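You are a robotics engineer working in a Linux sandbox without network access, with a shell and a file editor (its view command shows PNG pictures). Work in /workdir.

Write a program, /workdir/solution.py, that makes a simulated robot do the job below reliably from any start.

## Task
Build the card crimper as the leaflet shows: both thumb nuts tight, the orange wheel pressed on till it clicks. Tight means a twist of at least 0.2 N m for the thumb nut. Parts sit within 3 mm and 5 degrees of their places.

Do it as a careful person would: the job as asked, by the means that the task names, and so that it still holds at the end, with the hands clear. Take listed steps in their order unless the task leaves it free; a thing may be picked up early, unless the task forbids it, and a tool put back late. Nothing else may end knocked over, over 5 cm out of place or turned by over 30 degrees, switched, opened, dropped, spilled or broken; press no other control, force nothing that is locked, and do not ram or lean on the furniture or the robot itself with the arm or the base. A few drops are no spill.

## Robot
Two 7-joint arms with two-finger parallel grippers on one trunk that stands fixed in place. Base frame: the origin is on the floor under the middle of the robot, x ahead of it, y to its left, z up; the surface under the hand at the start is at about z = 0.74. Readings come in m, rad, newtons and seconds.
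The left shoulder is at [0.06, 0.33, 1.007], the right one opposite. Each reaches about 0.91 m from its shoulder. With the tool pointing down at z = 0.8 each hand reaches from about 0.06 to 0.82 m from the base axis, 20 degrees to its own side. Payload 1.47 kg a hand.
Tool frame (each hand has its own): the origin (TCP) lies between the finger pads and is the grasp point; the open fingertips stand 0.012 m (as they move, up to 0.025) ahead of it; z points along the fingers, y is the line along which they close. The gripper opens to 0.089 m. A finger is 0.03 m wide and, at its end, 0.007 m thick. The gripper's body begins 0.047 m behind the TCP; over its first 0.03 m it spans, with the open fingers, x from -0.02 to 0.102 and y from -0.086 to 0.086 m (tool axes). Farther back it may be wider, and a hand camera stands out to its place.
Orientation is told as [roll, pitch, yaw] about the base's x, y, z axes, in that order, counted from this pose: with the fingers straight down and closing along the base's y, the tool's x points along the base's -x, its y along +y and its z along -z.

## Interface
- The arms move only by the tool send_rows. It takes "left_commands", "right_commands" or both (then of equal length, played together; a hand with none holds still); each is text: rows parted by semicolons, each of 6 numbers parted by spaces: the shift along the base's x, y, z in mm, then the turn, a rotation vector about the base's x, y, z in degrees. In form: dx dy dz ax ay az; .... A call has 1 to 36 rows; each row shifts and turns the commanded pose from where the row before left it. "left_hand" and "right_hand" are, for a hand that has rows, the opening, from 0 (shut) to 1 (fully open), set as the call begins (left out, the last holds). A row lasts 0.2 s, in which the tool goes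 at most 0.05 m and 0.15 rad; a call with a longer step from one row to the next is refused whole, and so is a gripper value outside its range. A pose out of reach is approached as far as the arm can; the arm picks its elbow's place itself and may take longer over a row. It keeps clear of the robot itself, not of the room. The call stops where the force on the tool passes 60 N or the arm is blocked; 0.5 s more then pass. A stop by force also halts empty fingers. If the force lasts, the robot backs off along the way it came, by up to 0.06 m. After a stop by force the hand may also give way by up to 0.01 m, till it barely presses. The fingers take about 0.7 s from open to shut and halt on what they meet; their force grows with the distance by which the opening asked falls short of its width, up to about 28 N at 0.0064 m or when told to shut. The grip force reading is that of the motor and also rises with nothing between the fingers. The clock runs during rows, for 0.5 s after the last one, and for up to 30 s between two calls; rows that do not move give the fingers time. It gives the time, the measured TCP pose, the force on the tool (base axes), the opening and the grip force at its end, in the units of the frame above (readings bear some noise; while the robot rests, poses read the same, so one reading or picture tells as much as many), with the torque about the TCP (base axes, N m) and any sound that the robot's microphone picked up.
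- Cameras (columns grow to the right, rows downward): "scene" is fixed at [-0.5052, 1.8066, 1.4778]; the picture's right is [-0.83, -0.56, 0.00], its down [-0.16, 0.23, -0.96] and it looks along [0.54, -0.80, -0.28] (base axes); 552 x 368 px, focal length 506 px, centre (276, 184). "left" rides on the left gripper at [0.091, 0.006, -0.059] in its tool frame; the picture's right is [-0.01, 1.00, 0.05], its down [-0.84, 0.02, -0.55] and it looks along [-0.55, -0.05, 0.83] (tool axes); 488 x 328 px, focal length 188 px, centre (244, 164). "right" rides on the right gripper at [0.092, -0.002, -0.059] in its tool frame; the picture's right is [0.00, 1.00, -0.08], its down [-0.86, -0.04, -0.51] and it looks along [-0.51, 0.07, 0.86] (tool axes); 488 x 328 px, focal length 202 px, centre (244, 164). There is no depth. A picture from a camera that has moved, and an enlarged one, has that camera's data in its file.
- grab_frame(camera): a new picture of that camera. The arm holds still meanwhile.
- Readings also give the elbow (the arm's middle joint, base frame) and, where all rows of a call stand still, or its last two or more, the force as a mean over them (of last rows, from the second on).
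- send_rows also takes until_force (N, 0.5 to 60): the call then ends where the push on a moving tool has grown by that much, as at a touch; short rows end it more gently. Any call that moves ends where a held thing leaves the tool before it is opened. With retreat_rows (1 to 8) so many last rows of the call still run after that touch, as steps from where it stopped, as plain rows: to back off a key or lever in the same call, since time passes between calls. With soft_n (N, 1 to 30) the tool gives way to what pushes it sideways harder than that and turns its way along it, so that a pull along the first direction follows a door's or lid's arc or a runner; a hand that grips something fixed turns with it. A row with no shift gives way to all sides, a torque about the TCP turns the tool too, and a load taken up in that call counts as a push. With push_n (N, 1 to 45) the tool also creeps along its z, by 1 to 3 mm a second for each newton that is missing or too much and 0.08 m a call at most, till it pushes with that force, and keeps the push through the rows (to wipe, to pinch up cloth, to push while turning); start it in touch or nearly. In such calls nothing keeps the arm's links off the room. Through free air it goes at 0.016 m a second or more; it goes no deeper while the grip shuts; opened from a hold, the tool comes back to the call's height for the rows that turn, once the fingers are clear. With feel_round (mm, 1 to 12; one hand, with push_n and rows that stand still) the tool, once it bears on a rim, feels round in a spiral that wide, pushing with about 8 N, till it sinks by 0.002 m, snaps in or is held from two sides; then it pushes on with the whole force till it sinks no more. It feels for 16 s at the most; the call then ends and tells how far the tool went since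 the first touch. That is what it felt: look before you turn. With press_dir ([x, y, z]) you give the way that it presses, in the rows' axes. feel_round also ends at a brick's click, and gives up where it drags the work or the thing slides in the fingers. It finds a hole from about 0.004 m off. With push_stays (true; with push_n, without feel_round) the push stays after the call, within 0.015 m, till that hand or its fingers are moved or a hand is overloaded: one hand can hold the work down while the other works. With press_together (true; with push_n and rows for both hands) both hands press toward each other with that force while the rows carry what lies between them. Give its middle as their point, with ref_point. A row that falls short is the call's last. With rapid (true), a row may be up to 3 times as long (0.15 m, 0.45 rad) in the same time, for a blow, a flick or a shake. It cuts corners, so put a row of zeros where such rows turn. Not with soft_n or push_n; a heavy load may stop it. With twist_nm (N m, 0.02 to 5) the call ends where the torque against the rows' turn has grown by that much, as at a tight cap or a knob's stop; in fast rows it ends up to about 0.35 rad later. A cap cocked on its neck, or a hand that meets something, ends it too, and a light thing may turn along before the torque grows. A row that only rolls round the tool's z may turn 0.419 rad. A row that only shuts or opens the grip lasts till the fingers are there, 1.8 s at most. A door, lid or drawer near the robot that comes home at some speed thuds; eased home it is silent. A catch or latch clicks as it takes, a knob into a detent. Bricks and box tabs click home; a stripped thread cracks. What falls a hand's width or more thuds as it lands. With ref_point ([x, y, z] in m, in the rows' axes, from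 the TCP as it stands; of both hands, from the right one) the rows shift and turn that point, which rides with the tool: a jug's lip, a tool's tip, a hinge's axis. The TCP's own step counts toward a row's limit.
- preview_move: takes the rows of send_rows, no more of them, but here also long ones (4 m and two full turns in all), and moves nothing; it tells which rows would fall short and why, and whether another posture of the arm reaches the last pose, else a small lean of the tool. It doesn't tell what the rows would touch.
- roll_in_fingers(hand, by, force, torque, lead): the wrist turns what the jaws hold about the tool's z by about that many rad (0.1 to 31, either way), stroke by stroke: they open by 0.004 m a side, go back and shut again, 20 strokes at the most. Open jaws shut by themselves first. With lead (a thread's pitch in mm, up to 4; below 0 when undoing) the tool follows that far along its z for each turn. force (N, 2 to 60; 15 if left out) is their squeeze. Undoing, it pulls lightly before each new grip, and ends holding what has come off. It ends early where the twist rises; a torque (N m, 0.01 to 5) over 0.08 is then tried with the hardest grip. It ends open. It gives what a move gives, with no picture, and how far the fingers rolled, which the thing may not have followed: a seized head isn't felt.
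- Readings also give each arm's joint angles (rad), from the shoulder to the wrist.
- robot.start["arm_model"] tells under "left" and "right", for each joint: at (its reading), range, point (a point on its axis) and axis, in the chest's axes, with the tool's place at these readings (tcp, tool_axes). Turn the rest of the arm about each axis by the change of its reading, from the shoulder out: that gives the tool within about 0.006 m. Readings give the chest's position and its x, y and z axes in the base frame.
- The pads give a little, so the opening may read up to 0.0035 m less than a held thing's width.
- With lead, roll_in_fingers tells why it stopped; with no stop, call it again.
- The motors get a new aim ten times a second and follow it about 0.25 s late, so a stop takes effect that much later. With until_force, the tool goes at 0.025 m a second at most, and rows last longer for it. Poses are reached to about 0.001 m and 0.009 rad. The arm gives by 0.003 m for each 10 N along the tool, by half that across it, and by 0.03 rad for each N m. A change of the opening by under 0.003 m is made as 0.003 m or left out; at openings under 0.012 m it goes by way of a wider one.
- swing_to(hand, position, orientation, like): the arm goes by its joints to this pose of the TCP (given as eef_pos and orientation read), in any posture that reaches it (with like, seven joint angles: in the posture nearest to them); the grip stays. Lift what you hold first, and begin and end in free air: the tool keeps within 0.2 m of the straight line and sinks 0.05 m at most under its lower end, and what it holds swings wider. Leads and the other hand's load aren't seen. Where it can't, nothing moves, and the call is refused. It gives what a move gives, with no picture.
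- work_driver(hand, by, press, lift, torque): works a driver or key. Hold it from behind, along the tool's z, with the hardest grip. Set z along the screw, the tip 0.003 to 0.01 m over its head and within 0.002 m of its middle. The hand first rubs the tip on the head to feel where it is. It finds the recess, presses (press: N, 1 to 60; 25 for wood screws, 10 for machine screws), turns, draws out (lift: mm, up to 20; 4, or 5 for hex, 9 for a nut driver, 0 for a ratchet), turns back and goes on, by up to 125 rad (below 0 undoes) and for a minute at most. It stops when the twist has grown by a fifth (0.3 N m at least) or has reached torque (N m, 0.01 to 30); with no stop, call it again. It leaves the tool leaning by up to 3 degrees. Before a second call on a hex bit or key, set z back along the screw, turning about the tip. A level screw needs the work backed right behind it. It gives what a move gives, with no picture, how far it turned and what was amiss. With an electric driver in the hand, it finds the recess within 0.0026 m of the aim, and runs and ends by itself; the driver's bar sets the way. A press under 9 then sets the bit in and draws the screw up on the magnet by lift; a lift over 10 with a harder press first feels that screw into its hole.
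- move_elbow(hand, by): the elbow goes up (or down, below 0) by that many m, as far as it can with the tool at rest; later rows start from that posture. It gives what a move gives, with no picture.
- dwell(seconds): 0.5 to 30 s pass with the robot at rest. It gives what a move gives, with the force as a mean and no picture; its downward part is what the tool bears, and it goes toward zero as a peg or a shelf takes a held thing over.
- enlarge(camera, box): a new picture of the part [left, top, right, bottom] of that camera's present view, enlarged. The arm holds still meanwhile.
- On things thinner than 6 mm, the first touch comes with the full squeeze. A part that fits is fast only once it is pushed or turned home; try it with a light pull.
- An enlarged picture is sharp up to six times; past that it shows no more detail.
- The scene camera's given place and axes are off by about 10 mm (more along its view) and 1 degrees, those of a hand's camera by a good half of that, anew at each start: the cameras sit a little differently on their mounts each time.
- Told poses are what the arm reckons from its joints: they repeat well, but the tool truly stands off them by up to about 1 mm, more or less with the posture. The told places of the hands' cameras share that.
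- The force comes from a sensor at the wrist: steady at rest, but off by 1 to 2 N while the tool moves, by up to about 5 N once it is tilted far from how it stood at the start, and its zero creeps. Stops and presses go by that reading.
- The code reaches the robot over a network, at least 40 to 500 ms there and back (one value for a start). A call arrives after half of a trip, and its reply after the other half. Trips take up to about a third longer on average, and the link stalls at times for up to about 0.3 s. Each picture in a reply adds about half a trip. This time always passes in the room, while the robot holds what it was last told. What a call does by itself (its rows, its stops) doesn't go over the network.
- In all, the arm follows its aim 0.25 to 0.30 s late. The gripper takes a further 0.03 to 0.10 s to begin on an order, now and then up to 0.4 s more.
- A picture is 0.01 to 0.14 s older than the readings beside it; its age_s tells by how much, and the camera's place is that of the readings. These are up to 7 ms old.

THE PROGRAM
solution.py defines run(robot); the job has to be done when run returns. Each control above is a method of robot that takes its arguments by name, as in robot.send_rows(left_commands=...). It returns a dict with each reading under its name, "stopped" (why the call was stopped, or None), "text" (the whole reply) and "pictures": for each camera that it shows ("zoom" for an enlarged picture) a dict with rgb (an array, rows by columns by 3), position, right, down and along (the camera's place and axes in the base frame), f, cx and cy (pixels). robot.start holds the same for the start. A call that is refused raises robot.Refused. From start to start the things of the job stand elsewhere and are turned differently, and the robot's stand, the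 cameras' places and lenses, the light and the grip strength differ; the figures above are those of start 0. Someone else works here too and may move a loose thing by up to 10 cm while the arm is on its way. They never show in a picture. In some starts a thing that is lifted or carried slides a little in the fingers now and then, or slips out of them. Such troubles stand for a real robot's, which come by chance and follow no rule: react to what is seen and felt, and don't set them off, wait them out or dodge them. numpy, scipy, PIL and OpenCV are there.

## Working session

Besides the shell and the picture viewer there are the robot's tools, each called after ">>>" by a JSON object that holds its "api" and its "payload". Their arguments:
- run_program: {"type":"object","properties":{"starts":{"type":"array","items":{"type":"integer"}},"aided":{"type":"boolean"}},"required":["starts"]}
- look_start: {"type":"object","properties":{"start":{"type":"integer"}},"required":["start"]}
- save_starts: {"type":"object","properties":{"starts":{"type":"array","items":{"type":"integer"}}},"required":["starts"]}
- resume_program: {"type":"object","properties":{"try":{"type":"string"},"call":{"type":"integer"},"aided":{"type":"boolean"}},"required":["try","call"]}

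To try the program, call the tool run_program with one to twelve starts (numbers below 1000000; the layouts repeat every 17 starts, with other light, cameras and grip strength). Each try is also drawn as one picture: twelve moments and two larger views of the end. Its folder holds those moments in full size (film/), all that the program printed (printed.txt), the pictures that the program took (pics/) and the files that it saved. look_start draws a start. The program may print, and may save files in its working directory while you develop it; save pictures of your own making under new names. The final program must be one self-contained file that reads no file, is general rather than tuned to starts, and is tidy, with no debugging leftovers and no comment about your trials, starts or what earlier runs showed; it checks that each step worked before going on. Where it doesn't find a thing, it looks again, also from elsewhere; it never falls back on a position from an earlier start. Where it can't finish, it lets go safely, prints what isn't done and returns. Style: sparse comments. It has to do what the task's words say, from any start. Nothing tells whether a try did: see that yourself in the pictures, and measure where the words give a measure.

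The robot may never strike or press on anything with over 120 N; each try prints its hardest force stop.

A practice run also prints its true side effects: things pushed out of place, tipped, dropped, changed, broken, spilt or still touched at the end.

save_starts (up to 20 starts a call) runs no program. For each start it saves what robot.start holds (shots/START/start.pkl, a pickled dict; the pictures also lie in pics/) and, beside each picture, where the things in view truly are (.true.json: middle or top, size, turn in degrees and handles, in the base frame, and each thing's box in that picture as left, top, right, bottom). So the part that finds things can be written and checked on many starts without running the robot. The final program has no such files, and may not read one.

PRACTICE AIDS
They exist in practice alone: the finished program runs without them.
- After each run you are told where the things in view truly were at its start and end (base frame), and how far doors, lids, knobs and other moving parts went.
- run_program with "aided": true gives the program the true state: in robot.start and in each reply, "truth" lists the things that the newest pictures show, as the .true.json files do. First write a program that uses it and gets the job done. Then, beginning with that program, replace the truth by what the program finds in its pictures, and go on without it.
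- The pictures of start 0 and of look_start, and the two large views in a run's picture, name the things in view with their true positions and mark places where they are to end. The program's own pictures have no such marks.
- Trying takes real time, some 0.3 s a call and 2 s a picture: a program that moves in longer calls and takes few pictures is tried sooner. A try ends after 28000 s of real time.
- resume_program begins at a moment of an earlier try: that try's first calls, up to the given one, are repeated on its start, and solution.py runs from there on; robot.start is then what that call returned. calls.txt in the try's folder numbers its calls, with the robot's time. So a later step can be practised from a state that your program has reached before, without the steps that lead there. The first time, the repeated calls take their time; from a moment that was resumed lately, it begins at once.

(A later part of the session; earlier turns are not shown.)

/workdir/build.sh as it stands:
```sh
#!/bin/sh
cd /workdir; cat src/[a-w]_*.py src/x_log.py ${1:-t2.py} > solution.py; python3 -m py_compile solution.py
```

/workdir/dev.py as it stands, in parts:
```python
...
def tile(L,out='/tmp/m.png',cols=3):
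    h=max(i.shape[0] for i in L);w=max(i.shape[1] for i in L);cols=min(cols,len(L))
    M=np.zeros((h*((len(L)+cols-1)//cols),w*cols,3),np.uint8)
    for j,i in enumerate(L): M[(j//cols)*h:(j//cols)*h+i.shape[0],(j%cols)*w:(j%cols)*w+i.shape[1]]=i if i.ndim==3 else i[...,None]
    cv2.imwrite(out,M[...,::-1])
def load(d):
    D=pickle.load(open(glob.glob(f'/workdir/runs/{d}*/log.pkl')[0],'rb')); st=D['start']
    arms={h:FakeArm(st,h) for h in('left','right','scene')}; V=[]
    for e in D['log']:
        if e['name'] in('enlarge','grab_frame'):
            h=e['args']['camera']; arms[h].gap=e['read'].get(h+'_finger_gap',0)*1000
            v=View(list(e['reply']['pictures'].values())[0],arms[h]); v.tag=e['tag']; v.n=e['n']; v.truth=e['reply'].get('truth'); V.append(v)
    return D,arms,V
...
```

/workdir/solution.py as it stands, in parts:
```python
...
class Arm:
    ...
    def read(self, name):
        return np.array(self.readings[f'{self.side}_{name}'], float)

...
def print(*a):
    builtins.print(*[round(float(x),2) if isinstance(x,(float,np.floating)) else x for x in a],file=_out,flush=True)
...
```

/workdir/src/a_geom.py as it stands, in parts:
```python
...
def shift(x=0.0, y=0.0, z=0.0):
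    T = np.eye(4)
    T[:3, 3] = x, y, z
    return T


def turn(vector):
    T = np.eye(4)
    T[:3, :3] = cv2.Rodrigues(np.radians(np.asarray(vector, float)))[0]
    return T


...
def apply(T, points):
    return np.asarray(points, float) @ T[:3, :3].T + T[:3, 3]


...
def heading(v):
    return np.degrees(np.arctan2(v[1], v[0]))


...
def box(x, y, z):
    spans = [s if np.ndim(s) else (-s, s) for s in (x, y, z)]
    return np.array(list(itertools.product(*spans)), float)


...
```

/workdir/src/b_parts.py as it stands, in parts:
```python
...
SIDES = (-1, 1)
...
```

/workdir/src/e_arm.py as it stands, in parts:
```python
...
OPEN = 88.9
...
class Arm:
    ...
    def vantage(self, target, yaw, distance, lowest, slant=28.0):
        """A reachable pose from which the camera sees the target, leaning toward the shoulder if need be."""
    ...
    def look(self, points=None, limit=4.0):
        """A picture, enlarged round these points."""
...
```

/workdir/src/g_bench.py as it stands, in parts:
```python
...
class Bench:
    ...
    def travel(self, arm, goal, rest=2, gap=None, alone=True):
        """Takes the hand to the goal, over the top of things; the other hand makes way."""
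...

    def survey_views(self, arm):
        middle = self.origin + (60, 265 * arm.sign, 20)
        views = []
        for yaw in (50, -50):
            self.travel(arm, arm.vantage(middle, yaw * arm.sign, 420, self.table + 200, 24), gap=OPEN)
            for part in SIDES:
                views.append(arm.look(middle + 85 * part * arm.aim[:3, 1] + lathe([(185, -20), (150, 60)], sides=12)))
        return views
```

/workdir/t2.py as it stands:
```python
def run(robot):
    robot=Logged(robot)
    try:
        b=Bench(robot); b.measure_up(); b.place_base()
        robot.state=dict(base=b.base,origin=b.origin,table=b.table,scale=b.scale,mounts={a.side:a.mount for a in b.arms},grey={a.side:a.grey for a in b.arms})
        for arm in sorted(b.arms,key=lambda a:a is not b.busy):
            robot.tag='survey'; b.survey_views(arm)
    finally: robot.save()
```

>>> {"api": "run_program", "payload": {"starts": [0,1,8]}}

```text
start 0: the program crashed; ended at 55 s after 33 calls; force stops 0; side effects: none; picture: runs/015_start0/film.png
truly, at the start (base frame, m): crimper base middle [0.645, 0.112, 0.802], turned 105.0 degrees; slotted cheek middle [0.677, 0.424, 0.794], turned -118.0 degrees; bearing block middle [0.727, -0.254, 0.762], turned 95.0 degrees; feed table middle [0.674, 0.224, 0.764], turned -165.0 degrees; slotted cheek middle [0.692, 0.341, 0.794], turned 52.0 degrees; bearing block middle [0.595, -0.071, 0.762], turned 3.0 degrees; feed table middle [0.599, 0.379, 0.771], turned 100.0 degrees; long drive roller middle [0.755, -0.161, 0.771], turned 10.0 degrees; red roller middle [0.687, -0.165, 0.771], turned -170.0 degrees; top bar middle [0.536, 0.337, 0.766], turned 128.0 degrees; thumb nut middle [0.566, -0.112, 0.759], turned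 96.0 degrees; thumb nut middle [0.579, -0.265, 0.759], turned 4.0 degrees; hand wheel middle [0.603, -0.199, 0.763], turned 60.0 degrees; peg board middle [0.612, 0.354, 0.751], turned -84.0 degrees; roller board middle [0.667, -0.168, 0.756], turned -80.0 degrees
truly, at the end (base frame, m): crimper base middle [0.645, 0.112, 0.802], turned 105.0 degrees; slotted cheek middle [0.677, 0.424, 0.794], turned -118.0 degrees; bearing block middle [0.727, -0.254, 0.762], turned 95.0 degrees; feed table middle [0.674, 0.224, 0.764], turned -165.0 degrees; slotted cheek middle [0.692, 0.341, 0.794], turned 52.0 degrees; bearing block middle [0.595, -0.071, 0.762], turned 3.0 degrees; feed table middle [0.599, 0.379, 0.771], turned 100.0 degrees; long drive roller middle [0.755, -0.161, 0.771], turned 10.0 degrees; red roller middle [0.687, -0.165, 0.771], turned -170.0 degrees; top bar middle [0.536, 0.337, 0.766], turned 128.0 degrees; thumb nut middle [0.566, -0.112, 0.759], turned 96.0 degrees; thumb nut middle [0.579, -0.265, 0.759], turned 4.0 degrees; hand wheel middle [0.603, -0.199, 0.763], turned 60.0 degrees; crimper leaflet middle [0.919, 0.115, 0.873], turned -82.0 degrees; peg board middle [0.612, 0.354, 0.751], turned -84.0 degrees; roller board middle [0.667, -0.168, 0.756], turned -80.0 degrees
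Traceback (most recent call last):
  File "solution.py", line 943, in run
    b=Bench(robot); b.measure_up(); b.place_base()
                                    ^^^^^^^^^^^^
AttributeError: 'Bench' object has no attribute 'place_base'. Did you mean: 'track_base'?

start 1: the program crashed; ended at 58 s after 33 calls; force stops 0; side effects: none; picture: runs/015_start1/film.png
truly, at the start (base frame, m): crimper base middle [0.658, 0.017, 0.803], turned -1.0 degrees; slotted cheek middle [0.734, 0.337, 0.794], turned 19.0 degrees; bearing block middle [0.611, -0.163, 0.753], turned 158.0 degrees; feed table middle [0.692, 0.163, 0.772], turned 39.0 degrees; slotted cheek middle [0.75, 0.266, 0.794], turned 103.0 degrees; bearing block middle [0.73, -0.382, 0.763], turned 128.0 degrees; feed table middle [0.636, 0.32, 0.772], turned 107.0 degrees; long drive roller middle [0.815, -0.253, 0.771], turned 18.0 degrees; red roller middle [0.748, -0.266, 0.771], turned -162.0 degrees; top bar middle [0.593, 0.223, 0.767], turned 151.0 degrees; thumb nut middle [0.86, -0.148, 0.75], turned -23.0 degrees; thumb nut middle [0.682, -0.23, 0.759], turned 151.0 degrees; hand wheel middle [0.659, -0.349, 0.763], turned 63.0 degrees; peg board middle [0.676, 0.259, 0.752], turned -77.0 degrees; roller board middle [0.728, -0.272, 0.757], turned -72.0 degrees
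truly, at the end (base frame, m): crimper base middle [0.658, 0.017, 0.803], turned -1.0 degrees; slotted cheek middle [0.734, 0.337, 0.794], turned 19.0 degrees; bearing block middle [0.611, -0.163, 0.753], turned 158.0 degrees; feed table middle [0.692, 0.163, 0.772], turned 39.0 degrees; slotted cheek middle [0.75, 0.266, 0.794], turned 103.0 degrees; bearing block middle [0.73, -0.382, 0.763], turned 128.0 degrees; feed table middle [0.636, 0.32, 0.772], turned 107.0 degrees; long drive roller middle [0.815, -0.253, 0.771], turned 18.0 degrees; red roller middle [0.748, -0.266, 0.771], turned -162.0 degrees; top bar middle [0.593, 0.223, 0.767], turned 151.0 degrees; thumb nut middle [0.86, -0.148, 0.75], turned -23.0 degrees; thumb nut middle [0.682, -0.23, 0.759], turned 151.0 degrees; hand wheel middle [0.659, -0.349, 0.763], turned 63.0 degrees; peg board middle [0.676, 0.259, 0.752], turned -77.0 degrees; crimper leaflet middle [0.98, 0.02, 0.874], turned -84.0 degrees; roller board middle [0.728, -0.272, 0.757], turned -72.0 degrees
Traceback (most recent call last):
  File "solution.py", line 943, in run
    b=Bench(robot); b.measure_up(); b.place_base()
                                    ^^^^^^^^^^^^
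AttributeError: 'Bench' object has no attribute 'place_base'. Did you mean: 'track_base'?

start 8: the program crashed; ended at 48 s after 33 calls; force stops 0; side effects: none; picture: runs/015_start8/film.png
truly, at the start (base frame, m): crimper base middle [0.691, -0.097, 0.795], turned -178.0 degrees; slotted cheek middle [0.722, 0.279, 0.787], turned -152.0 degrees; bearing block middle [0.684, -0.232, 0.746], turned 154.0 degrees; feed table middle [0.614, 0.145, 0.766], turned -142.0 degrees; slotted cheek middle [0.711, 0.199, 0.787], turned 118.0 degrees; bearing block middle [0.754, -0.47, 0.748], turned -20.0 degrees; feed table middle [0.609, 0.261, 0.766], turned -110.0 degrees; long drive roller middle [0.829, -0.321, 0.765], turned 20.0 degrees; red roller middle [0.765, -0.336, 0.765], turned -160.0 degrees; top bar middle [0.537, 0.239, 0.761], turned 71.0 degrees; thumb nut middle [0.634, -0.285, 0.754], turned -75.0 degrees; thumb nut middle [0.648, -0.355, 0.754], turned -125.0 degrees; hand wheel middle [0.704, -0.421, 0.758], turned -106.0 degrees; roller board middle [0.747, -0.343, 0.752], turned -70.0 degrees; crimper leaflet middle [0.985, -0.15, 0.869], turned -84.0 degrees; green tea towel middle [0.752, -0.594, 0.756], its own corners [[0.646, -0.65, 0.747], [0.711, -0.557, 0.737], [0.823, -0.56, 0.737], [0.827, -0.718, 0.738]], 31% lying open
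truly, at the end (base frame, m): crimper base middle [0.691, -0.097, 0.795], turned -178.0 degrees; slotted cheek middle [0.722, 0.279, 0.787], turned -152.0 degrees; bearing block middle [0.684, -0.232, 0.746], turned 154.0 degrees; feed table middle [0.614, 0.145, 0.766], turned -142.0 degrees; slotted cheek middle [0.711, 0.199, 0.787], turned 118.0 degrees; bearing block middle [0.754, -0.47, 0.748], turned -20.0 degrees; feed table middle [0.609, 0.261, 0.766], turned -110.0 degrees; long drive roller middle [0.829, -0.321, 0.765], turned 20.0 degrees; red roller middle [0.765, -0.336, 0.765], turned -160.0 degrees; top bar middle [0.537, 0.239, 0.761], turned 71.0 degrees; thumb nut middle [0.634, -0.285, 0.754], turned -75.0 degrees; thumb nut middle [0.648, -0.355, 0.754], turned -125.0 degrees; hand wheel middle [0.704, -0.421, 0.758], turned -106.0 degrees; crimper leaflet middle [0.985, -0.15, 0.869], turned -84.0 degrees; roller board middle [0.747, -0.343, 0.752], turned -70.0 degrees; peg board middle [0.643, 0.219, 0.747], turned -98.0 degrees
Traceback (most recent call last):
  File "solution.py", line 943, in run
    b=Bench(robot); b.measure_up(); b.place_base()
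                                    ^^^^^^^^^^^^
AttributeError: 'Bench' object has no attribute 'place_base'. Did you mean: 'track_base'?
```

```bash
cd /workdir; cat runs/015*/log.txt | cut -c1-250
```

```text
calib [644.17 112.26 740.54] 104.74 1.05 [0.7  0.83] [array([  2.34,  -2.05, -14.08,  -0.8 ,   0.04,  -0.23])]
calib [644.38 112.13 740.52] 104.8 1.05 [0.66 0.83] [array([  2.39,  -2.04, -14.11,  -0.75,   0.02,  -0.27]), array([  3.94,  -0.02, -13.47,  -0.24,   0.07,  -0.19])]
calib [657.19  16.86 741.35] -1.33 1.05 [0.87 0.83] [array([ 4.46,  2.38, -0.12, -0.06,  1.01,  0.11])]
calib [657.32  17.03 741.64] -1.33 1.05 [0.83 0.8 ] [array([ 4.48,  2.36, -0.38, -0.09,  1.  ,  0.12]), array([-3.95,  1.9 ,  1.97,  1.  ,  0.89,  0.42])]
calib [690.78 -98.07 736.75] -178.19 1.0 [0.85 0.8 ] [array([-5.42, -2.95,  1.57, -0.19, -0.36, -0.04])]
calib [690.73 -98.11 737.17] -178.18 1.0 [0.8 0.8] [array([-5.38, -2.94,  1.57, -0.18, -0.39, -0.04]), array([-4.37,  5.58,  0.76,  0.16,  0.62,  0.33])]
```

```bash
cd /workdir && sed -i 's/place_base/draw_base_near/' t2.py && cat > lint.py <<'E'
import ast,builtins,sys,numpy,cv2,scipy.ndimage,itertools
from scipy.spatial.transform import Rotation
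t=ast.parse(open('/workdir/solution.py').read())
names=set(dir(builtins)); attrs=set()
for n in ast.walk(t):
    if isinstance(n,(ast.FunctionDef,ast.ClassDef)): names.add(n.name); attrs.add(n.name)
    elif isinstance(n,ast.Name) and not isinstance(n.ctx,ast.Load): names.add(n.id); attrs.add(n.id)
    elif isinstance(n,ast.arg): names.add(n.arg)
    elif isinstance(n,ast.alias): names.add(n.asname or n.name)
    elif isinstance(n,ast.ExceptHandler) and n.name: names.add(n.name)
    elif isinstance(n,ast.Attribute) and not isinstance(n.ctx,ast.Load): attrs.add(n.attr)
for o in (numpy,numpy.ndarray,numpy.linalg,numpy.random,numpy.random.Generator,cv2,scipy.ndimage,itertools,Rotation,list,dict,str,set): attrs|=set(dir(o))
attrs|={'equations','simplices','neighbors','vertices','grab_frame','enlarge','send_rows','dump','read','print_exc','format_exc','time','process_time','loads'}
for n in ast.walk(t):
    if isinstance(n,ast.Name) and n.id not in names: print('undefined',n.id,n.lineno)
    if isinstance(n,ast.Attribute) and n.attr not in attrs: print('attr?',n.attr,n.lineno)
E
sed -i 's/python3 -m py_compile solution.py/python3 lint.py/' build.sh; ./build.sh
```

```text
(no output)
```

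>>> {"api": "run_program", "payload": {"starts": [0,8]}}

```text
start 0: the program ran to its end; ended at 118 s after 63 calls; force stops 0; side effects: none; picture: runs/016_start0/film.png
truly, at the start (base frame, m): crimper base middle [0.645, 0.112, 0.802], turned 105.0 degrees; slotted cheek middle [0.677, 0.424, 0.794], turned -118.0 degrees; bearing block middle [0.727, -0.254, 0.762], turned 95.0 degrees; feed table middle [0.674, 0.224, 0.764], turned -165.0 degrees; slotted cheek middle [0.692, 0.341, 0.794], turned 52.0 degrees; bearing block middle [0.595, -0.071, 0.762], turned 3.0 degrees; feed table middle [0.599, 0.379, 0.771], turned 100.0 degrees; long drive roller middle [0.755, -0.161, 0.771], turned 10.0 degrees; red roller middle [0.687, -0.165, 0.771], turned -170.0 degrees; top bar middle [0.536, 0.337, 0.766], turned 128.0 degrees; thumb nut middle [0.566, -0.112, 0.759], turned 96.0 degrees; thumb nut middle [0.579, -0.265, 0.759], turned 4.0 degrees; hand wheel middle [0.603, -0.199, 0.763], turned 60.0 degrees; peg board middle [0.612, 0.354, 0.751], turned -84.0 degrees; roller board middle [0.667, -0.168, 0.756], turned -80.0 degrees
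truly, at the end (base frame, m): crimper base middle [0.45, 0.117, 0.802], turned 113.0 degrees; slotted cheek middle [0.677, 0.424, 0.794], turned -118.0 degrees; bearing block middle [0.727, -0.254, 0.762], turned 95.0 degrees; feed table middle [0.635, 0.215, 0.763], turned 161.0 degrees; slotted cheek middle [0.692, 0.341, 0.794], turned 52.0 degrees; bearing block middle [0.595, -0.071, 0.762], turned 3.0 degrees; feed table middle [0.599, 0.379, 0.771], turned 100.0 degrees; long drive roller middle [0.755, -0.161, 0.771], turned 10.0 degrees; red roller middle [0.687, -0.165, 0.771], turned -170.0 degrees; top bar middle [0.536, 0.337, 0.766], turned 128.0 degrees; thumb nut middle [0.566, -0.112, 0.759], turned 96.0 degrees; thumb nut middle [0.579, -0.265, 0.759], turned 4.0 degrees; hand wheel middle [0.603, -0.199, 0.763], turned 60.0 degrees; peg board middle [0.612, 0.354, 0.751], turned -84.0 degrees; green tea towel middle [0.666, -0.406, 0.76], its own corners [[0.559, -0.46, 0.751], [0.626, -0.369, 0.741], [0.738, -0.374, 0.741], [0.737, -0.532, 0.741]], 31% lying open

start 8: the program ran to its end; ended at 103 s after 63 calls; force stops 0; side effects: none; picture: runs/016_start8/film.png
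truly, at the start (base frame, m): crimper base middle [0.691, -0.097, 0.795], turned -178.0 degrees; slotted cheek middle [0.722, 0.279, 0.787], turned -152.0 degrees; bearing block middle [0.684, -0.232, 0.746], turned 154.0 degrees; feed table middle [0.614, 0.145, 0.766], turned -142.0 degrees; slotted cheek middle [0.711, 0.199, 0.787], turned 118.0 degrees; bearing block middle [0.754, -0.47, 0.748], turned -20.0 degrees; feed table middle [0.609, 0.261, 0.766], turned -110.0 degrees; long drive roller middle [0.829, -0.321, 0.765], turned 20.0 degrees; red roller middle [0.765, -0.336, 0.765], turned -160.0 degrees; top bar middle [0.537, 0.239, 0.761], turned 71.0 degrees; thumb nut middle [0.634, -0.285, 0.754], turned -75.0 degrees; thumb nut middle [0.648, -0.355, 0.754], turned -125.0 degrees; hand wheel middle [0.704, -0.421, 0.758], turned -106.0 degrees; roller board middle [0.747, -0.343, 0.752], turned -70.0 degrees; crimper leaflet middle [0.985, -0.15, 0.869], turned -84.0 degrees; green tea towel middle [0.752, -0.594, 0.756], its own corners [[0.646, -0.65, 0.747], [0.711, -0.557, 0.737], [0.823, -0.56, 0.737], [0.827, -0.718, 0.738]], 31% lying open
truly, at the end (base frame, m): crimper base middle [0.467, -0.085, 0.795], turned -161.0 degrees; slotted cheek middle [0.722, 0.279, 0.787], turned -152.0 degrees; bearing block middle [0.684, -0.232, 0.746], turned 154.0 degrees; feed table middle [0.614, 0.145, 0.766], turned -142.0 degrees; slotted cheek middle [0.711, 0.199, 0.787], turned 118.0 degrees; bearing block middle [0.754, -0.47, 0.748], turned -20.0 degrees; feed table middle [0.609, 0.261, 0.766], turned -110.0 degrees; long drive roller middle [0.829, -0.321, 0.765], turned 20.0 degrees; red roller middle [0.765, -0.336, 0.765], turned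 -160.0 degrees; top bar middle [0.537, 0.239, 0.761], turned 71.0 degrees; thumb nut middle [0.634, -0.285, 0.754], turned -75.0 degrees; thumb nut middle [0.648, -0.355, 0.754], turned -125.0 degrees; hand wheel middle [0.704, -0.421, 0.758], turned -106.0 degrees; peg board middle [0.643, 0.219, 0.747], turned -98.0 degrees
```

```bash
cd /workdir; cat runs/016*/log.txt | grep -v calib | cut -c1-250
```

```text
tow right [31.51 55.98 22.37] 8.0 25.99 200.0 [ 0.35 -0.08  0.    0.    0.   -0.5 ] 0.62
  gap 6.5
  predicted [450.16 124.04 740.71] 115.16
find_base [449.45 117.67 740.71] 112.95 [0.83 0.24 0.57 0.26]
tow right [ 55.19 -22.07  25.59] 0.0 25.72 230.62 [-0.34  1.16  0.    0.    0.   -0.41] 0.62
  gap 6.1
  predicted [466.23 -81.17 736.75] -162.96
find_base [466.68 -85.37 736.75] -160.96 [0.82 0.25 0.6  0.25]
```

```bash
cd /workdir && cat > /tmp/a.py <<'E'
exec(open('/workdir/dev.py').read())
L=[]
for d in ('016_start0','016_start8'):
    D,arms,V=load(d); L+=[v.rgb for v in V if v.tag=='survey']
tile(L,cols=4)
E
python3 /tmp/a.py
```

```text
(no output)
```

View /tmp/m.png

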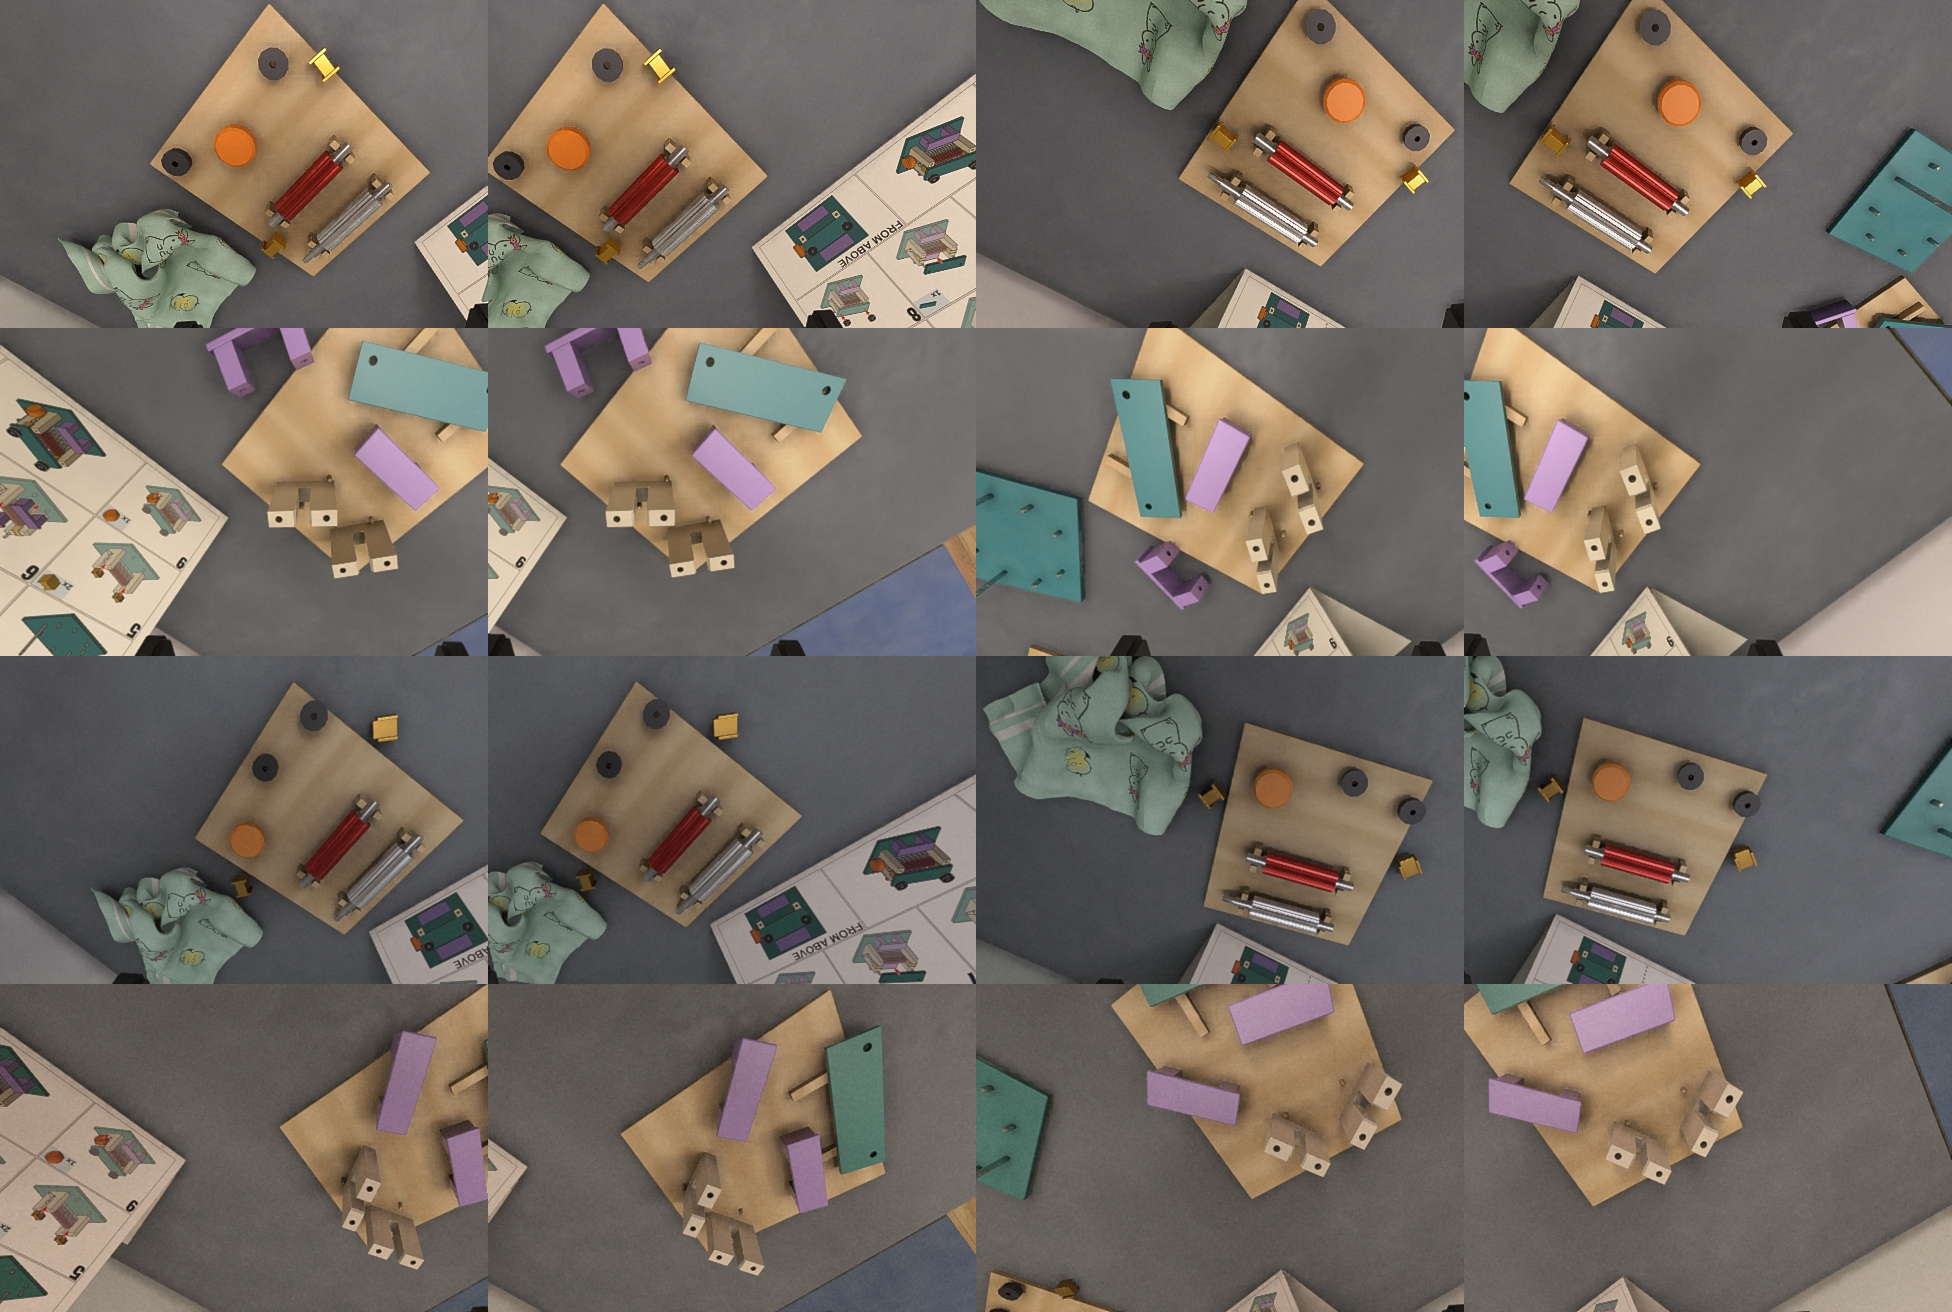

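```bash
cd /workdir && python3 - <<'E'
p='/workdir/src/g_bench.py'; s=open(p).read()
a=s.index('    def survey_views')
s=s[:a]+'''    def survey_views(self, arm):
        middle = self.origin + (55 - 10 * arm.sign, 255 * arm.sign, 20)
        views = []
        for yaw in (100, 25, -55):
            self.travel(arm, arm.vantage(middle, yaw * arm.sign, 490, self.table + 200, 24), gap=OPEN)
            level = shift(*middle) @ turn(heading(arm.aim[:3, 0]) * Z)
            views += [arm.look(apply(level, box((-70 * a, 220 * a), 200, 0))) for a in SIDES]
        return views


'''
open(p,'w').write(s)
E
./build.sh
```

```text
(no output)
```

>>> {"api": "run_program", "payload": {"starts": [0,1,3,5,7,9,10,12,14,16]}}

```text
start 0: the program ran to its end; ended at 128 s after 71 calls; force stops 0; side effects: none; picture: runs/017_start0/film.png
truly, at the start (base frame, m): crimper base middle [0.645, 0.112, 0.802], turned 105.0 degrees; slotted cheek middle [0.677, 0.424, 0.794], turned -118.0 degrees; bearing block middle [0.727, -0.254, 0.762], turned 95.0 degrees; feed table middle [0.674, 0.224, 0.764], turned -165.0 degrees; slotted cheek middle [0.692, 0.341, 0.794], turned 52.0 degrees; bearing block middle [0.595, -0.071, 0.762], turned 3.0 degrees; feed table middle [0.599, 0.379, 0.771], turned 100.0 degrees; long drive roller middle [0.755, -0.161, 0.771], turned 10.0 degrees; red roller middle [0.687, -0.165, 0.771], turned -170.0 degrees; top bar middle [0.536, 0.337, 0.766], turned 128.0 degrees; thumb nut middle [0.566, -0.112, 0.759], turned 96.0 degrees; thumb nut middle [0.579, -0.265, 0.759], turned 4.0 degrees; hand wheel middle [0.603, -0.199, 0.763], turned 60.0 degrees; peg board middle [0.612, 0.354, 0.751], turned -84.0 degrees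; roller board middle [0.667, -0.168, 0.756], turned -80.0 degrees
truly, at the end (base frame, m): crimper base middle [0.45, 0.118, 0.802], turned 113.0 degrees; slotted cheek middle [0.677, 0.424, 0.794], turned -118.0 degrees; bearing block middle [0.727, -0.254, 0.762], turned 95.0 degrees; feed table middle [0.633, 0.215, 0.763], turned 161.0 degrees; slotted cheek middle [0.692, 0.341, 0.794], turned 52.0 degrees; bearing block middle [0.595, -0.071, 0.762], turned 3.0 degrees; feed table middle [0.599, 0.379, 0.771], turned 100.0 degrees; long drive roller middle [0.755, -0.161, 0.771], turned 10.0 degrees; red roller middle [0.687, -0.165, 0.771], turned -170.0 degrees; top bar middle [0.536, 0.337, 0.766], turned 128.0 degrees; thumb nut middle [0.566, -0.112, 0.759], turned 96.0 degrees; thumb nut middle [0.579, -0.265, 0.759], turned 4.0 degrees; hand wheel middle [0.603, -0.199, 0.763], turned 60.0 degrees; peg board middle [0.612, 0.354, 0.751], turned -84.0 degrees; green tea towel middle [0.666, -0.406, 0.76], its own corners [[0.559, -0.46, 0.751], [0.626, -0.369, 0.741], [0.738, -0.374, 0.741], [0.737, -0.532, 0.741]], 31% lying open

start 1: the program ran to its end; ended at 128 s after 71 calls; force stops 0; side effects: none; picture: runs/017_start1/film.png
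truly, at the start (base frame, m): crimper base middle [0.658, 0.017, 0.803], turned -1.0 degrees; slotted cheek middle [0.734, 0.337, 0.794], turned 19.0 degrees; bearing block middle [0.611, -0.163, 0.753], turned 158.0 degrees; feed table middle [0.692, 0.163, 0.772], turned 39.0 degrees; slotted cheek middle [0.75, 0.266, 0.794], turned 103.0 degrees; bearing block middle [0.73, -0.382, 0.763], turned 128.0 degrees; feed table middle [0.636, 0.32, 0.772], turned 107.0 degrees; long drive roller middle [0.815, -0.253, 0.771], turned 18.0 degrees; red roller middle [0.748, -0.266, 0.771], turned -162.0 degrees; top bar middle [0.593, 0.223, 0.767], turned 151.0 degrees; thumb nut middle [0.86, -0.148, 0.75], turned -23.0 degrees; thumb nut middle [0.682, -0.23, 0.759], turned 151.0 degrees; hand wheel middle [0.659, -0.349, 0.763], turned 63.0 degrees; peg board middle [0.676, 0.259, 0.752], turned -77.0 degrees; roller board middle [0.728, -0.272, 0.757], turned -72.0 degrees
truly, at the end (base frame, m): crimper base middle [0.465, -0.001, 0.803], turned -17.0 degrees; slotted cheek middle [0.734, 0.337, 0.794], turned 19.0 degrees; bearing block middle [0.611, -0.163, 0.753], turned 158.0 degrees; feed table middle [0.692, 0.163, 0.772], turned 39.0 degrees; slotted cheek middle [0.75, 0.266, 0.794], turned 103.0 degrees; bearing block middle [0.73, -0.382, 0.763], turned 128.0 degrees; feed table middle [0.636, 0.32, 0.772], turned 107.0 degrees; long drive roller middle [0.815, -0.253, 0.771], turned 18.0 degrees; red roller middle [0.748, -0.266, 0.771], turned -162.0 degrees; top bar middle [0.593, 0.223, 0.767], turned 151.0 degrees; thumb nut middle [0.86, -0.148, 0.75], turned -23.0 degrees; thumb nut middle [0.682, -0.23, 0.759], turned 151.0 degrees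; hand wheel middle [0.659, -0.349, 0.763], turned 63.0 degrees; peg board middle [0.676, 0.259, 0.752], turned -77.0 degrees

start 3: the program ran to its end; ended at 134 s after 71 calls; force stops 0; side effects: none; picture: runs/017_start3/film.png
truly, at the start (base frame, m): crimper base middle [0.599, -0.08, 0.798], turned -21.0 degrees; slotted cheek middle [0.682, 0.23, 0.79], turned 115.0 degrees; bearing block middle [0.511, -0.303, 0.759], turned -159.0 degrees; feed table middle [0.689, 0.07, 0.764], turned 99.0 degrees; slotted cheek middle [0.673, 0.169, 0.79], turned 144.0 degrees; bearing block middle [0.736, -0.437, 0.75], turned 102.0 degrees; feed table middle [0.587, 0.209, 0.767], turned -88.0 degrees; long drive roller middle [0.724, -0.298, 0.767], turned 26.0 degrees; red roller middle [0.661, -0.32, 0.767], turned -154.0 degrees; top bar middle [0.509, 0.222, 0.763], turned 75.0 degrees; thumb nut middle [0.593, -0.343, 0.756], turned 86.0 degrees; thumb nut middle [0.634, -0.223, 0.756], turned -91.0 degrees; hand wheel middle [0.634, -0.422, 0.76], turned -119.0 degrees; peg board middle [0.599, 0.187, 0.748], turned -103.0 degrees; green tea towel middle [0.634, -0.599, 0.758], its own corners [[0.523, -0.646, 0.749], [0.596, -0.559, 0.739], [0.707, -0.572, 0.739], [0.697, -0.729, 0.739]], 31% lying open
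truly, at the end (base frame, m): crimper base middle [0.399, -0.078, 0.798], turned -18.0 degrees; slotted cheek middle [0.682, 0.23, 0.79], turned 115.0 degrees; bearing block middle [0.511, -0.303, 0.759], turned -159.0 degrees; feed table middle [0.689, 0.07, 0.764], turned 99.0 degrees; slotted cheek middle [0.673, 0.169, 0.79], turned 144.0 degrees; bearing block middle [0.736, -0.437, 0.75], turned 102.0 degrees; feed table middle [0.587, 0.209, 0.767], turned -88.0 degrees; long drive roller middle [0.724, -0.298, 0.767], turned 26.0 degrees; red roller middle [0.661, -0.32, 0.767], turned -154.0 degrees; top bar middle [0.509, 0.222, 0.763], turned 75.0 degrees; thumb nut middle [0.593, -0.343, 0.756], turned 86.0 degrees; thumb nut middle [0.634, -0.223, 0.756], turned -91.0 degrees; hand wheel middle [0.634, -0.422, 0.76], turned -119.0 degrees; peg board middle [0.599, 0.187, 0.748], turned -103.0 degrees; roller board middle [0.644, -0.328, 0.754], turned -64.0 degrees; green tea towel middle [0.634, -0.599, 0.758], its own corners [[0.523, -0.646, 0.749], [0.596, -0.559, 0.739], [0.707, -0.572, 0.739], [0.697, -0.729, 0.739]], 31% lying open

start 5: the program ran to its end; ended at 117 s after 71 calls; force stops 0; side effects: none; picture: runs/017_start5/film.png
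truly, at the start (base frame, m): crimper base middle [0.615, -0.014, 0.793], turned 100.0 degrees; slotted cheek middle [0.765, 0.295, 0.785], turned -21.0 degrees; bearing block middle [0.634, -0.188, 0.753], turned -8.0 degrees; feed table middle [0.81, 0.154, 0.762], turned -121.0 degrees; slotted cheek middle [0.763, 0.224, 0.785], turned 86.0 degrees; bearing block middle [0.686, -0.187, 0.753], turned 116.0 degrees; feed table middle [0.677, 0.301, 0.762], turned 87.0 degrees; long drive roller middle [0.762, -0.292, 0.762], turned -1.0 degrees; red roller middle [0.694, -0.282, 0.762], turned 179.0 degrees; top bar middle [0.605, 0.257, 0.758], turned -65.0 degrees; thumb nut middle [0.667, -0.373, 0.75], turned 162.0 degrees; thumb nut middle [0.613, -0.147, 0.74], turned 56.0 degrees; hand wheel middle [0.593, -0.364, 0.754], turned 179.0 degrees; peg board middle [0.702, 0.248, 0.743], turned -91.0 degrees; roller board middle [0.674, -0.281, 0.748], turned -91.0 degrees
truly, at the end (base frame, m): crimper base middle [0.423, -0.002, 0.793], turned 117.0 degrees; slotted cheek middle [0.765, 0.295, 0.785], turned -21.0 degrees; bearing block middle [0.634, -0.188, 0.753], turned -8.0 degrees; feed table middle [0.81, 0.154, 0.762], turned -121.0 degrees; slotted cheek middle [0.763, 0.224, 0.785], turned 86.0 degrees; bearing block middle [0.686, -0.187, 0.753], turned 116.0 degrees; feed table middle [0.677, 0.301, 0.762], turned 87.0 degrees; long drive roller middle [0.762, -0.292, 0.762], turned -1.0 degrees; red roller middle [0.694, -0.282, 0.762], turned 179.0 degrees; top bar middle [0.605, 0.257, 0.758], turned -65.0 degrees; thumb nut middle [0.667, -0.373, 0.75], turned 162.0 degrees; thumb nut middle [0.613, -0.147, 0.74], turned 56.0 degrees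; hand wheel middle [0.593, -0.364, 0.754], turned 179.0 degrees; green tea towel middle [0.605, -0.518, 0.752], its own corners [[0.489, -0.551, 0.743], [0.573, -0.474, 0.732], [0.682, -0.5, 0.732], [0.651, -0.656, 0.733]], 31% lying open; peg board middle [0.702, 0.248, 0.743], turned -91.0 degrees

start 7: the program ran to its end; ended at 122 s after 71 calls; force stops 0; side effects: none; picture: runs/017_start7/film.png
truly, at the start (base frame, m): crimper base middle [0.618, -0.045, 0.8], turned -100.0 degrees; slotted cheek middle [0.744, 0.281, 0.792], turned 179.0 degrees; bearing block middle [0.731, -0.225, 0.763], turned -46.0 degrees; feed table middle [0.674, 0.078, 0.763], turned 1.0 degrees; slotted cheek middle [0.751, 0.214, 0.792], turned -37.0 degrees; bearing block middle [0.528, -0.376, 0.753], turned -79.0 degrees; feed table middle [0.649, 0.28, 0.771], turned -78.0 degrees; long drive roller middle [0.747, -0.329, 0.771], turned 8.0 degrees; red roller middle [0.685, -0.33, 0.771], turned -172.0 degrees; top bar middle [0.602, 0.207, 0.767], turned 114.0 degrees; thumb nut middle [0.543, -0.229, 0.752], turned -85.0 degrees; thumb nut middle [0.68, -0.449, 0.752], turned 99.0 degrees; hand wheel middle [0.636, -0.406, 0.764], turned -137.0 degrees; roller board middle [0.667, -0.333, 0.758], turned -82.0 degrees; peg board middle [0.687, 0.212, 0.754], turned -76.0 degrees
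truly, at the end (base frame, m): crimper base middle [0.425, -0.058, 0.8], turned -112.0 degrees; slotted cheek middle [0.744, 0.281, 0.792], turned 179.0 degrees; bearing block middle [0.731, -0.225, 0.763], turned -46.0 degrees; feed table middle [0.674, 0.078, 0.763], turned 1.0 degrees; slotted cheek middle [0.751, 0.214, 0.792], turned -37.0 degrees; bearing block middle [0.528, -0.376, 0.753], turned -79.0 degrees; feed table middle [0.649, 0.28, 0.771], turned -78.0 degrees; long drive roller middle [0.747, -0.329, 0.771], turned 8.0 degrees; red roller middle [0.685, -0.33, 0.771], turned -172.0 degrees; top bar middle [0.602, 0.207, 0.767], turned 114.0 degrees; thumb nut middle [0.543, -0.229, 0.752], turned -85.0 degrees; thumb nut middle [0.68, -0.449, 0.752], turned 99.0 degrees; hand wheel middle [0.636, -0.406, 0.764], turned -137.0 degrees; peg board middle [0.687, 0.212, 0.754], turned -76.0 degrees

start 9: the program ran to its end; ended at 107 s after 71 calls; force stops 0; side effects: none; picture: runs/017_start9/film.png
truly, at the start (base frame, m): crimper base middle [0.624, -0.108, 0.787], turned -101.0 degrees; slotted cheek middle [0.661, 0.225, 0.779], turned -117.0 degrees; bearing block middle [0.614, -0.393, 0.751], turned -86.0 degrees; feed table middle [0.656, 0.06, 0.755], turned 72.0 degrees; slotted cheek middle [0.664, 0.15, 0.779], turned 150.0 degrees; bearing block middle [0.787, -0.284, 0.742], turned 98.0 degrees; feed table middle [0.605, 0.173, 0.759], turned 113.0 degrees; long drive roller middle [0.732, -0.375, 0.758], turned 9.0 degrees; red roller middle [0.67, -0.377, 0.758], turned -171.0 degrees; top bar middle [0.517, 0.163, 0.755], turned 83.0 degrees; thumb nut middle [0.544, -0.251, 0.739], turned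 167.0 degrees; thumb nut middle [0.583, -0.479, 0.748], turned 178.0 degrees; hand wheel middle [0.69, -0.236, 0.743], turned -38.0 degrees; peg board middle [0.605, 0.159, 0.741], turned -81.0 degrees
truly, at the end (base frame, m): crimper base middle [0.431, -0.117, 0.787], turned -111.0 degrees; slotted cheek middle [0.661, 0.225, 0.779], turned -117.0 degrees; bearing block middle [0.614, -0.393, 0.751], turned -86.0 degrees; feed table middle [0.656, 0.06, 0.755], turned 72.0 degrees; slotted cheek middle [0.664, 0.15, 0.779], turned 150.0 degrees; bearing block middle [0.787, -0.284, 0.742], turned 98.0 degrees; feed table middle [0.605, 0.173, 0.759], turned 113.0 degrees; long drive roller middle [0.732, -0.375, 0.758], turned 9.0 degrees; red roller middle [0.67, -0.377, 0.758], turned -171.0 degrees; top bar middle [0.517, 0.163, 0.755], turned 83.0 degrees; thumb nut middle [0.544, -0.251, 0.739], turned 167.0 degrees; thumb nut middle [0.583, -0.479, 0.748], turned 178.0 degrees; hand wheel middle [0.69, -0.236, 0.743], turned -38.0 degrees; peg board middle [0.605, 0.159, 0.741], turned -81.0 degrees; roller board middle [0.652, -0.38, 0.746], turned -81.0 degrees

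start 10: the program ran to its end; ended at 108 s after 71 calls; force stops 0; side effects: none; picture: runs/017_start10/film.png
truly, at the start (base frame, m): crimper base middle [0.628, 0.0, 0.801], turned -121.0 degrees; slotted cheek middle [0.771, 0.319, 0.794], turned 7.0 degrees; bearing block middle [0.627, -0.345, 0.765], turned 111.0 degrees; feed table middle [0.756, 0.122, 0.769], turned -25.0 degrees; slotted cheek middle [0.762, 0.227, 0.794], turned 45.0 degrees; bearing block middle [0.556, -0.149, 0.757], turned -60.0 degrees; feed table middle [0.704, 0.287, 0.773], turned 83.0 degrees; long drive roller middle [0.731, -0.309, 0.773], turned -2.0 degrees; red roller middle [0.671, -0.299, 0.773], turned -2.0 degrees; top bar middle [0.608, 0.259, 0.769], turned 95.0 degrees; thumb nut middle [0.759, -0.179, 0.754], turned 114.0 degrees; thumb nut middle [0.503, -0.297, 0.754], turned -170.0 degrees; hand wheel middle [0.506, -0.359, 0.758], turned -95.0 degrees
truly, at the end (base frame, m): crimper base middle [0.431, 0.002, 0.801], turned -118.0 degrees; slotted cheek middle [0.771, 0.319, 0.794], turned 7.0 degrees; bearing block middle [0.627, -0.345, 0.765], turned 111.0 degrees; feed table middle [0.756, 0.122, 0.769], turned -25.0 degrees; slotted cheek middle [0.762, 0.227, 0.794], turned 45.0 degrees; bearing block middle [0.556, -0.149, 0.757], turned -60.0 degrees; feed table middle [0.704, 0.287, 0.773], turned 83.0 degrees; long drive roller middle [0.731, -0.309, 0.773], turned -2.0 degrees; red roller middle [0.671, -0.299, 0.773], turned -2.0 degrees; top bar middle [0.608, 0.259, 0.769], turned 95.0 degrees; thumb nut middle [0.759, -0.179, 0.754], turned 114.0 degrees; thumb nut middle [0.503, -0.297, 0.754], turned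 -170.0 degrees; hand wheel middle [0.506, -0.359, 0.758], turned -95.0 degrees; green tea towel middle [0.573, -0.523, 0.766], its own corners [[0.457, -0.555, 0.757], [0.54, -0.479, 0.747], [0.649, -0.505, 0.747], [0.618, -0.66, 0.747]], 31% lying open; peg board middle [0.703, 0.251, 0.756], turned -89.0 degrees; roller board middle [0.653, -0.298, 0.761], turned -92.0 degrees

start 12: the program ran to its end; ended at 106 s after 71 calls; force stops 0; side effects: none; picture: runs/017_start12/film.png
truly, at the start (base frame, m): crimper base middle [0.528, 0.053, 0.789], turned -123.0 degrees; slotted cheek middle [0.681, 0.378, 0.781], turned 156.0 degrees; bearing block middle [0.811, -0.161, 0.743], turned -173.0 degrees; feed table middle [0.682, 0.231, 0.76], turned 53.0 degrees; slotted cheek middle [0.684, 0.304, 0.781], turned -53.0 degrees; bearing block middle [0.501, -0.219, 0.751], turned -151.0 degrees; feed table middle [0.594, 0.367, 0.76], turned -103.0 degrees; long drive roller middle [0.694, -0.193, 0.759], turned 8.0 degrees; red roller middle [0.63, -0.194, 0.759], turned -172.0 degrees; top bar middle [0.5, 0.328, 0.756], turned -110.0 degrees; thumb nut middle [0.624, -0.095, 0.748], turned 6.0 degrees; thumb nut middle [0.502, -0.086, 0.739], turned 93.0 degrees; hand wheel middle [0.547, -0.321, 0.744], turned -72.0 degrees; peg board middle [0.606, 0.31, 0.741], turned -91.0 degrees; roller board middle [0.611, -0.197, 0.746], turned -82.0 degrees
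truly, at the end (base frame, m): crimper base middle [0.385, 0.053, 0.789], turned -120.0 degrees; slotted cheek middle [0.681, 0.378, 0.781], turned 156.0 degrees; bearing block middle [0.811, -0.161, 0.743], turned -173.0 degrees; feed table middle [0.682, 0.231, 0.76], turned 53.0 degrees; slotted cheek middle [0.684, 0.304, 0.781], turned -53.0 degrees; bearing block middle [0.501, -0.219, 0.751], turned -151.0 degrees; feed table middle [0.594, 0.367, 0.76], turned -103.0 degrees; long drive roller middle [0.694, -0.193, 0.759], turned 8.0 degrees; red roller middle [0.63, -0.194, 0.759], turned -172.0 degrees; top bar middle [0.5, 0.328, 0.756], turned -110.0 degrees; thumb nut middle [0.624, -0.095, 0.748], turned 6.0 degrees; thumb nut middle [0.502, -0.086, 0.739], turned 93.0 degrees; hand wheel middle [0.547, -0.321, 0.744], turned -72.0 degrees; green tea towel middle [0.602, -0.452, 0.751], its own corners [[0.492, -0.501, 0.742], [0.563, -0.413, 0.732], [0.675, -0.423, 0.732], [0.668, -0.581, 0.732]], 31% lying open; peg board middle [0.606, 0.31, 0.741], turned -91.0 degrees; roller board middle [0.611, -0.197, 0.746], turned -82.0 degrees

start 14: the program ran to its end; ended at 127 s after 71 calls; force stops 0; side effects: none; picture: runs/017_start14/film.png
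truly, at the start (base frame, m): crimper base middle [0.592, -0.013, 0.8], turned -137.0 degrees; slotted cheek middle [0.715, 0.331, 0.793], turned 63.0 degrees; bearing block middle [0.541, -0.183, 0.765], turned -21.0 degrees; feed table middle [0.749, 0.097, 0.764], turned -64.0 degrees; slotted cheek middle [0.699, 0.244, 0.793], turned -146.0 degrees; bearing block middle [0.645, -0.152, 0.755], turned -173.0 degrees; feed table middle [0.643, 0.305, 0.772], turned -106.0 degrees; long drive roller middle [0.721, -0.281, 0.772], turned -3.0 degrees; red roller middle [0.662, -0.27, 0.772], turned 177.0 degrees; top bar middle [0.563, 0.303, 0.768], turned -108.0 degrees; thumb nut middle [0.72, -0.146, 0.753], turned -84.0 degrees; thumb nut middle [0.56, -0.299, 0.762], turned 46.0 degrees; hand wheel middle [0.585, -0.352, 0.765], turned -133.0 degrees; roller board middle [0.644, -0.269, 0.76], turned -93.0 degrees; peg board middle [0.637, 0.279, 0.755], turned -108.0 degrees
truly, at the end (base frame, m): crimper base middle [0.396, -0.008, 0.8], turned -128.0 degrees; slotted cheek middle [0.715, 0.331, 0.793], turned 63.0 degrees; bearing block middle [0.541, -0.183, 0.765], turned -21.0 degrees; feed table middle [0.749, 0.097, 0.764], turned -64.0 degrees; slotted cheek middle [0.699, 0.244, 0.793], turned -146.0 degrees; bearing block middle [0.645, -0.152, 0.755], turned -173.0 degrees; feed table middle [0.643, 0.305, 0.772], turned -106.0 degrees; long drive roller middle [0.721, -0.281, 0.772], turned -3.0 degrees; red roller middle [0.662, -0.27, 0.772], turned 177.0 degrees; top bar middle [0.563, 0.303, 0.768], turned -108.0 degrees; thumb nut middle [0.72, -0.146, 0.753], turned -84.0 degrees; thumb nut middle [0.56, -0.299, 0.762], turned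 46.0 degrees; hand wheel middle [0.585, -0.352, 0.765], turned -133.0 degrees; peg board middle [0.637, 0.279, 0.755], turned -108.0 degrees; green tea towel middle [0.617, -0.513, 0.765], its own corners [[0.504, -0.554, 0.756], [0.581, -0.471, 0.746], [0.692, -0.489, 0.746], [0.673, -0.646, 0.747]], 31% lying open; roller board middle [0.644, -0.269, 0.76], turned -93.0 degrees

start 16: the program ran to its end; ended at 113 s after 71 calls; force stops 0; side effects: none; picture: runs/017_start16/film.png
truly, at the start (base frame, m): crimper base middle [0.543, 0.042, 0.807], turned 14.0 degrees; slotted cheek middle [0.669, 0.361, 0.799], turned 63.0 degrees; bearing block middle [0.559, -0.131, 0.77], turned 170.0 degrees; feed table middle [0.651, 0.235, 0.778], turned -79.0 degrees; slotted cheek middle [0.689, 0.287, 0.799], turned -177.0 degrees; bearing block middle [0.555, -0.184, 0.77], turned 134.0 degrees; feed table middle [0.73, 0.203, 0.775], turned -66.0 degrees; long drive roller middle [0.689, -0.229, 0.778], turned 4.0 degrees; red roller middle [0.626, -0.225, 0.778], turned -176.0 degrees; top bar middle [0.538, 0.266, 0.774], turned -75.0 degrees; thumb nut middle [0.685, -0.13, 0.766], turned 3.0 degrees; thumb nut middle [0.74, -0.128, 0.758], turned -161.0 degrees; hand wheel middle [0.561, -0.344, 0.762], turned 78.0 degrees; green tea towel middle [0.585, -0.479, 0.77], its own corners [[0.472, -0.519, 0.761], [0.55, -0.436, 0.75], [0.66, -0.456, 0.75], [0.64, -0.613, 0.751]], 31% lying open
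truly, at the end (base frame, m): crimper base middle [0.393, 0.015, 0.807], turned -13.0 degrees; slotted cheek middle [0.669, 0.361, 0.799], turned 63.0 degrees; bearing block middle [0.559, -0.131, 0.77], turned 170.0 degrees; feed table middle [0.651, 0.235, 0.778], turned -79.0 degrees; slotted cheek middle [0.689, 0.287, 0.799], turned -177.0 degrees; bearing block middle [0.555, -0.184, 0.77], turned 134.0 degrees; feed table middle [0.73, 0.203, 0.775], turned -66.0 degrees; long drive roller middle [0.689, -0.229, 0.778], turned 4.0 degrees; red roller middle [0.626, -0.225, 0.778], turned -176.0 degrees; top bar middle [0.538, 0.266, 0.774], turned -75.0 degrees; thumb nut middle [0.685, -0.13, 0.766], turned 3.0 degrees; thumb nut middle [0.74, -0.128, 0.758], turned -161.0 degrees; hand wheel middle [0.561, -0.344, 0.762], turned 78.0 degrees; green tea towel middle [0.585, -0.479, 0.77], its own corners [[0.472, -0.519, 0.761], [0.55, -0.436, 0.75], [0.66, -0.456, 0.75], [0.64, -0.613, 0.751]], 31% lying open; peg board middle [0.618, 0.287, 0.76], turned -75.0 degrees; roller board middle [0.607, -0.226, 0.765], turned -86.0 degrees
```

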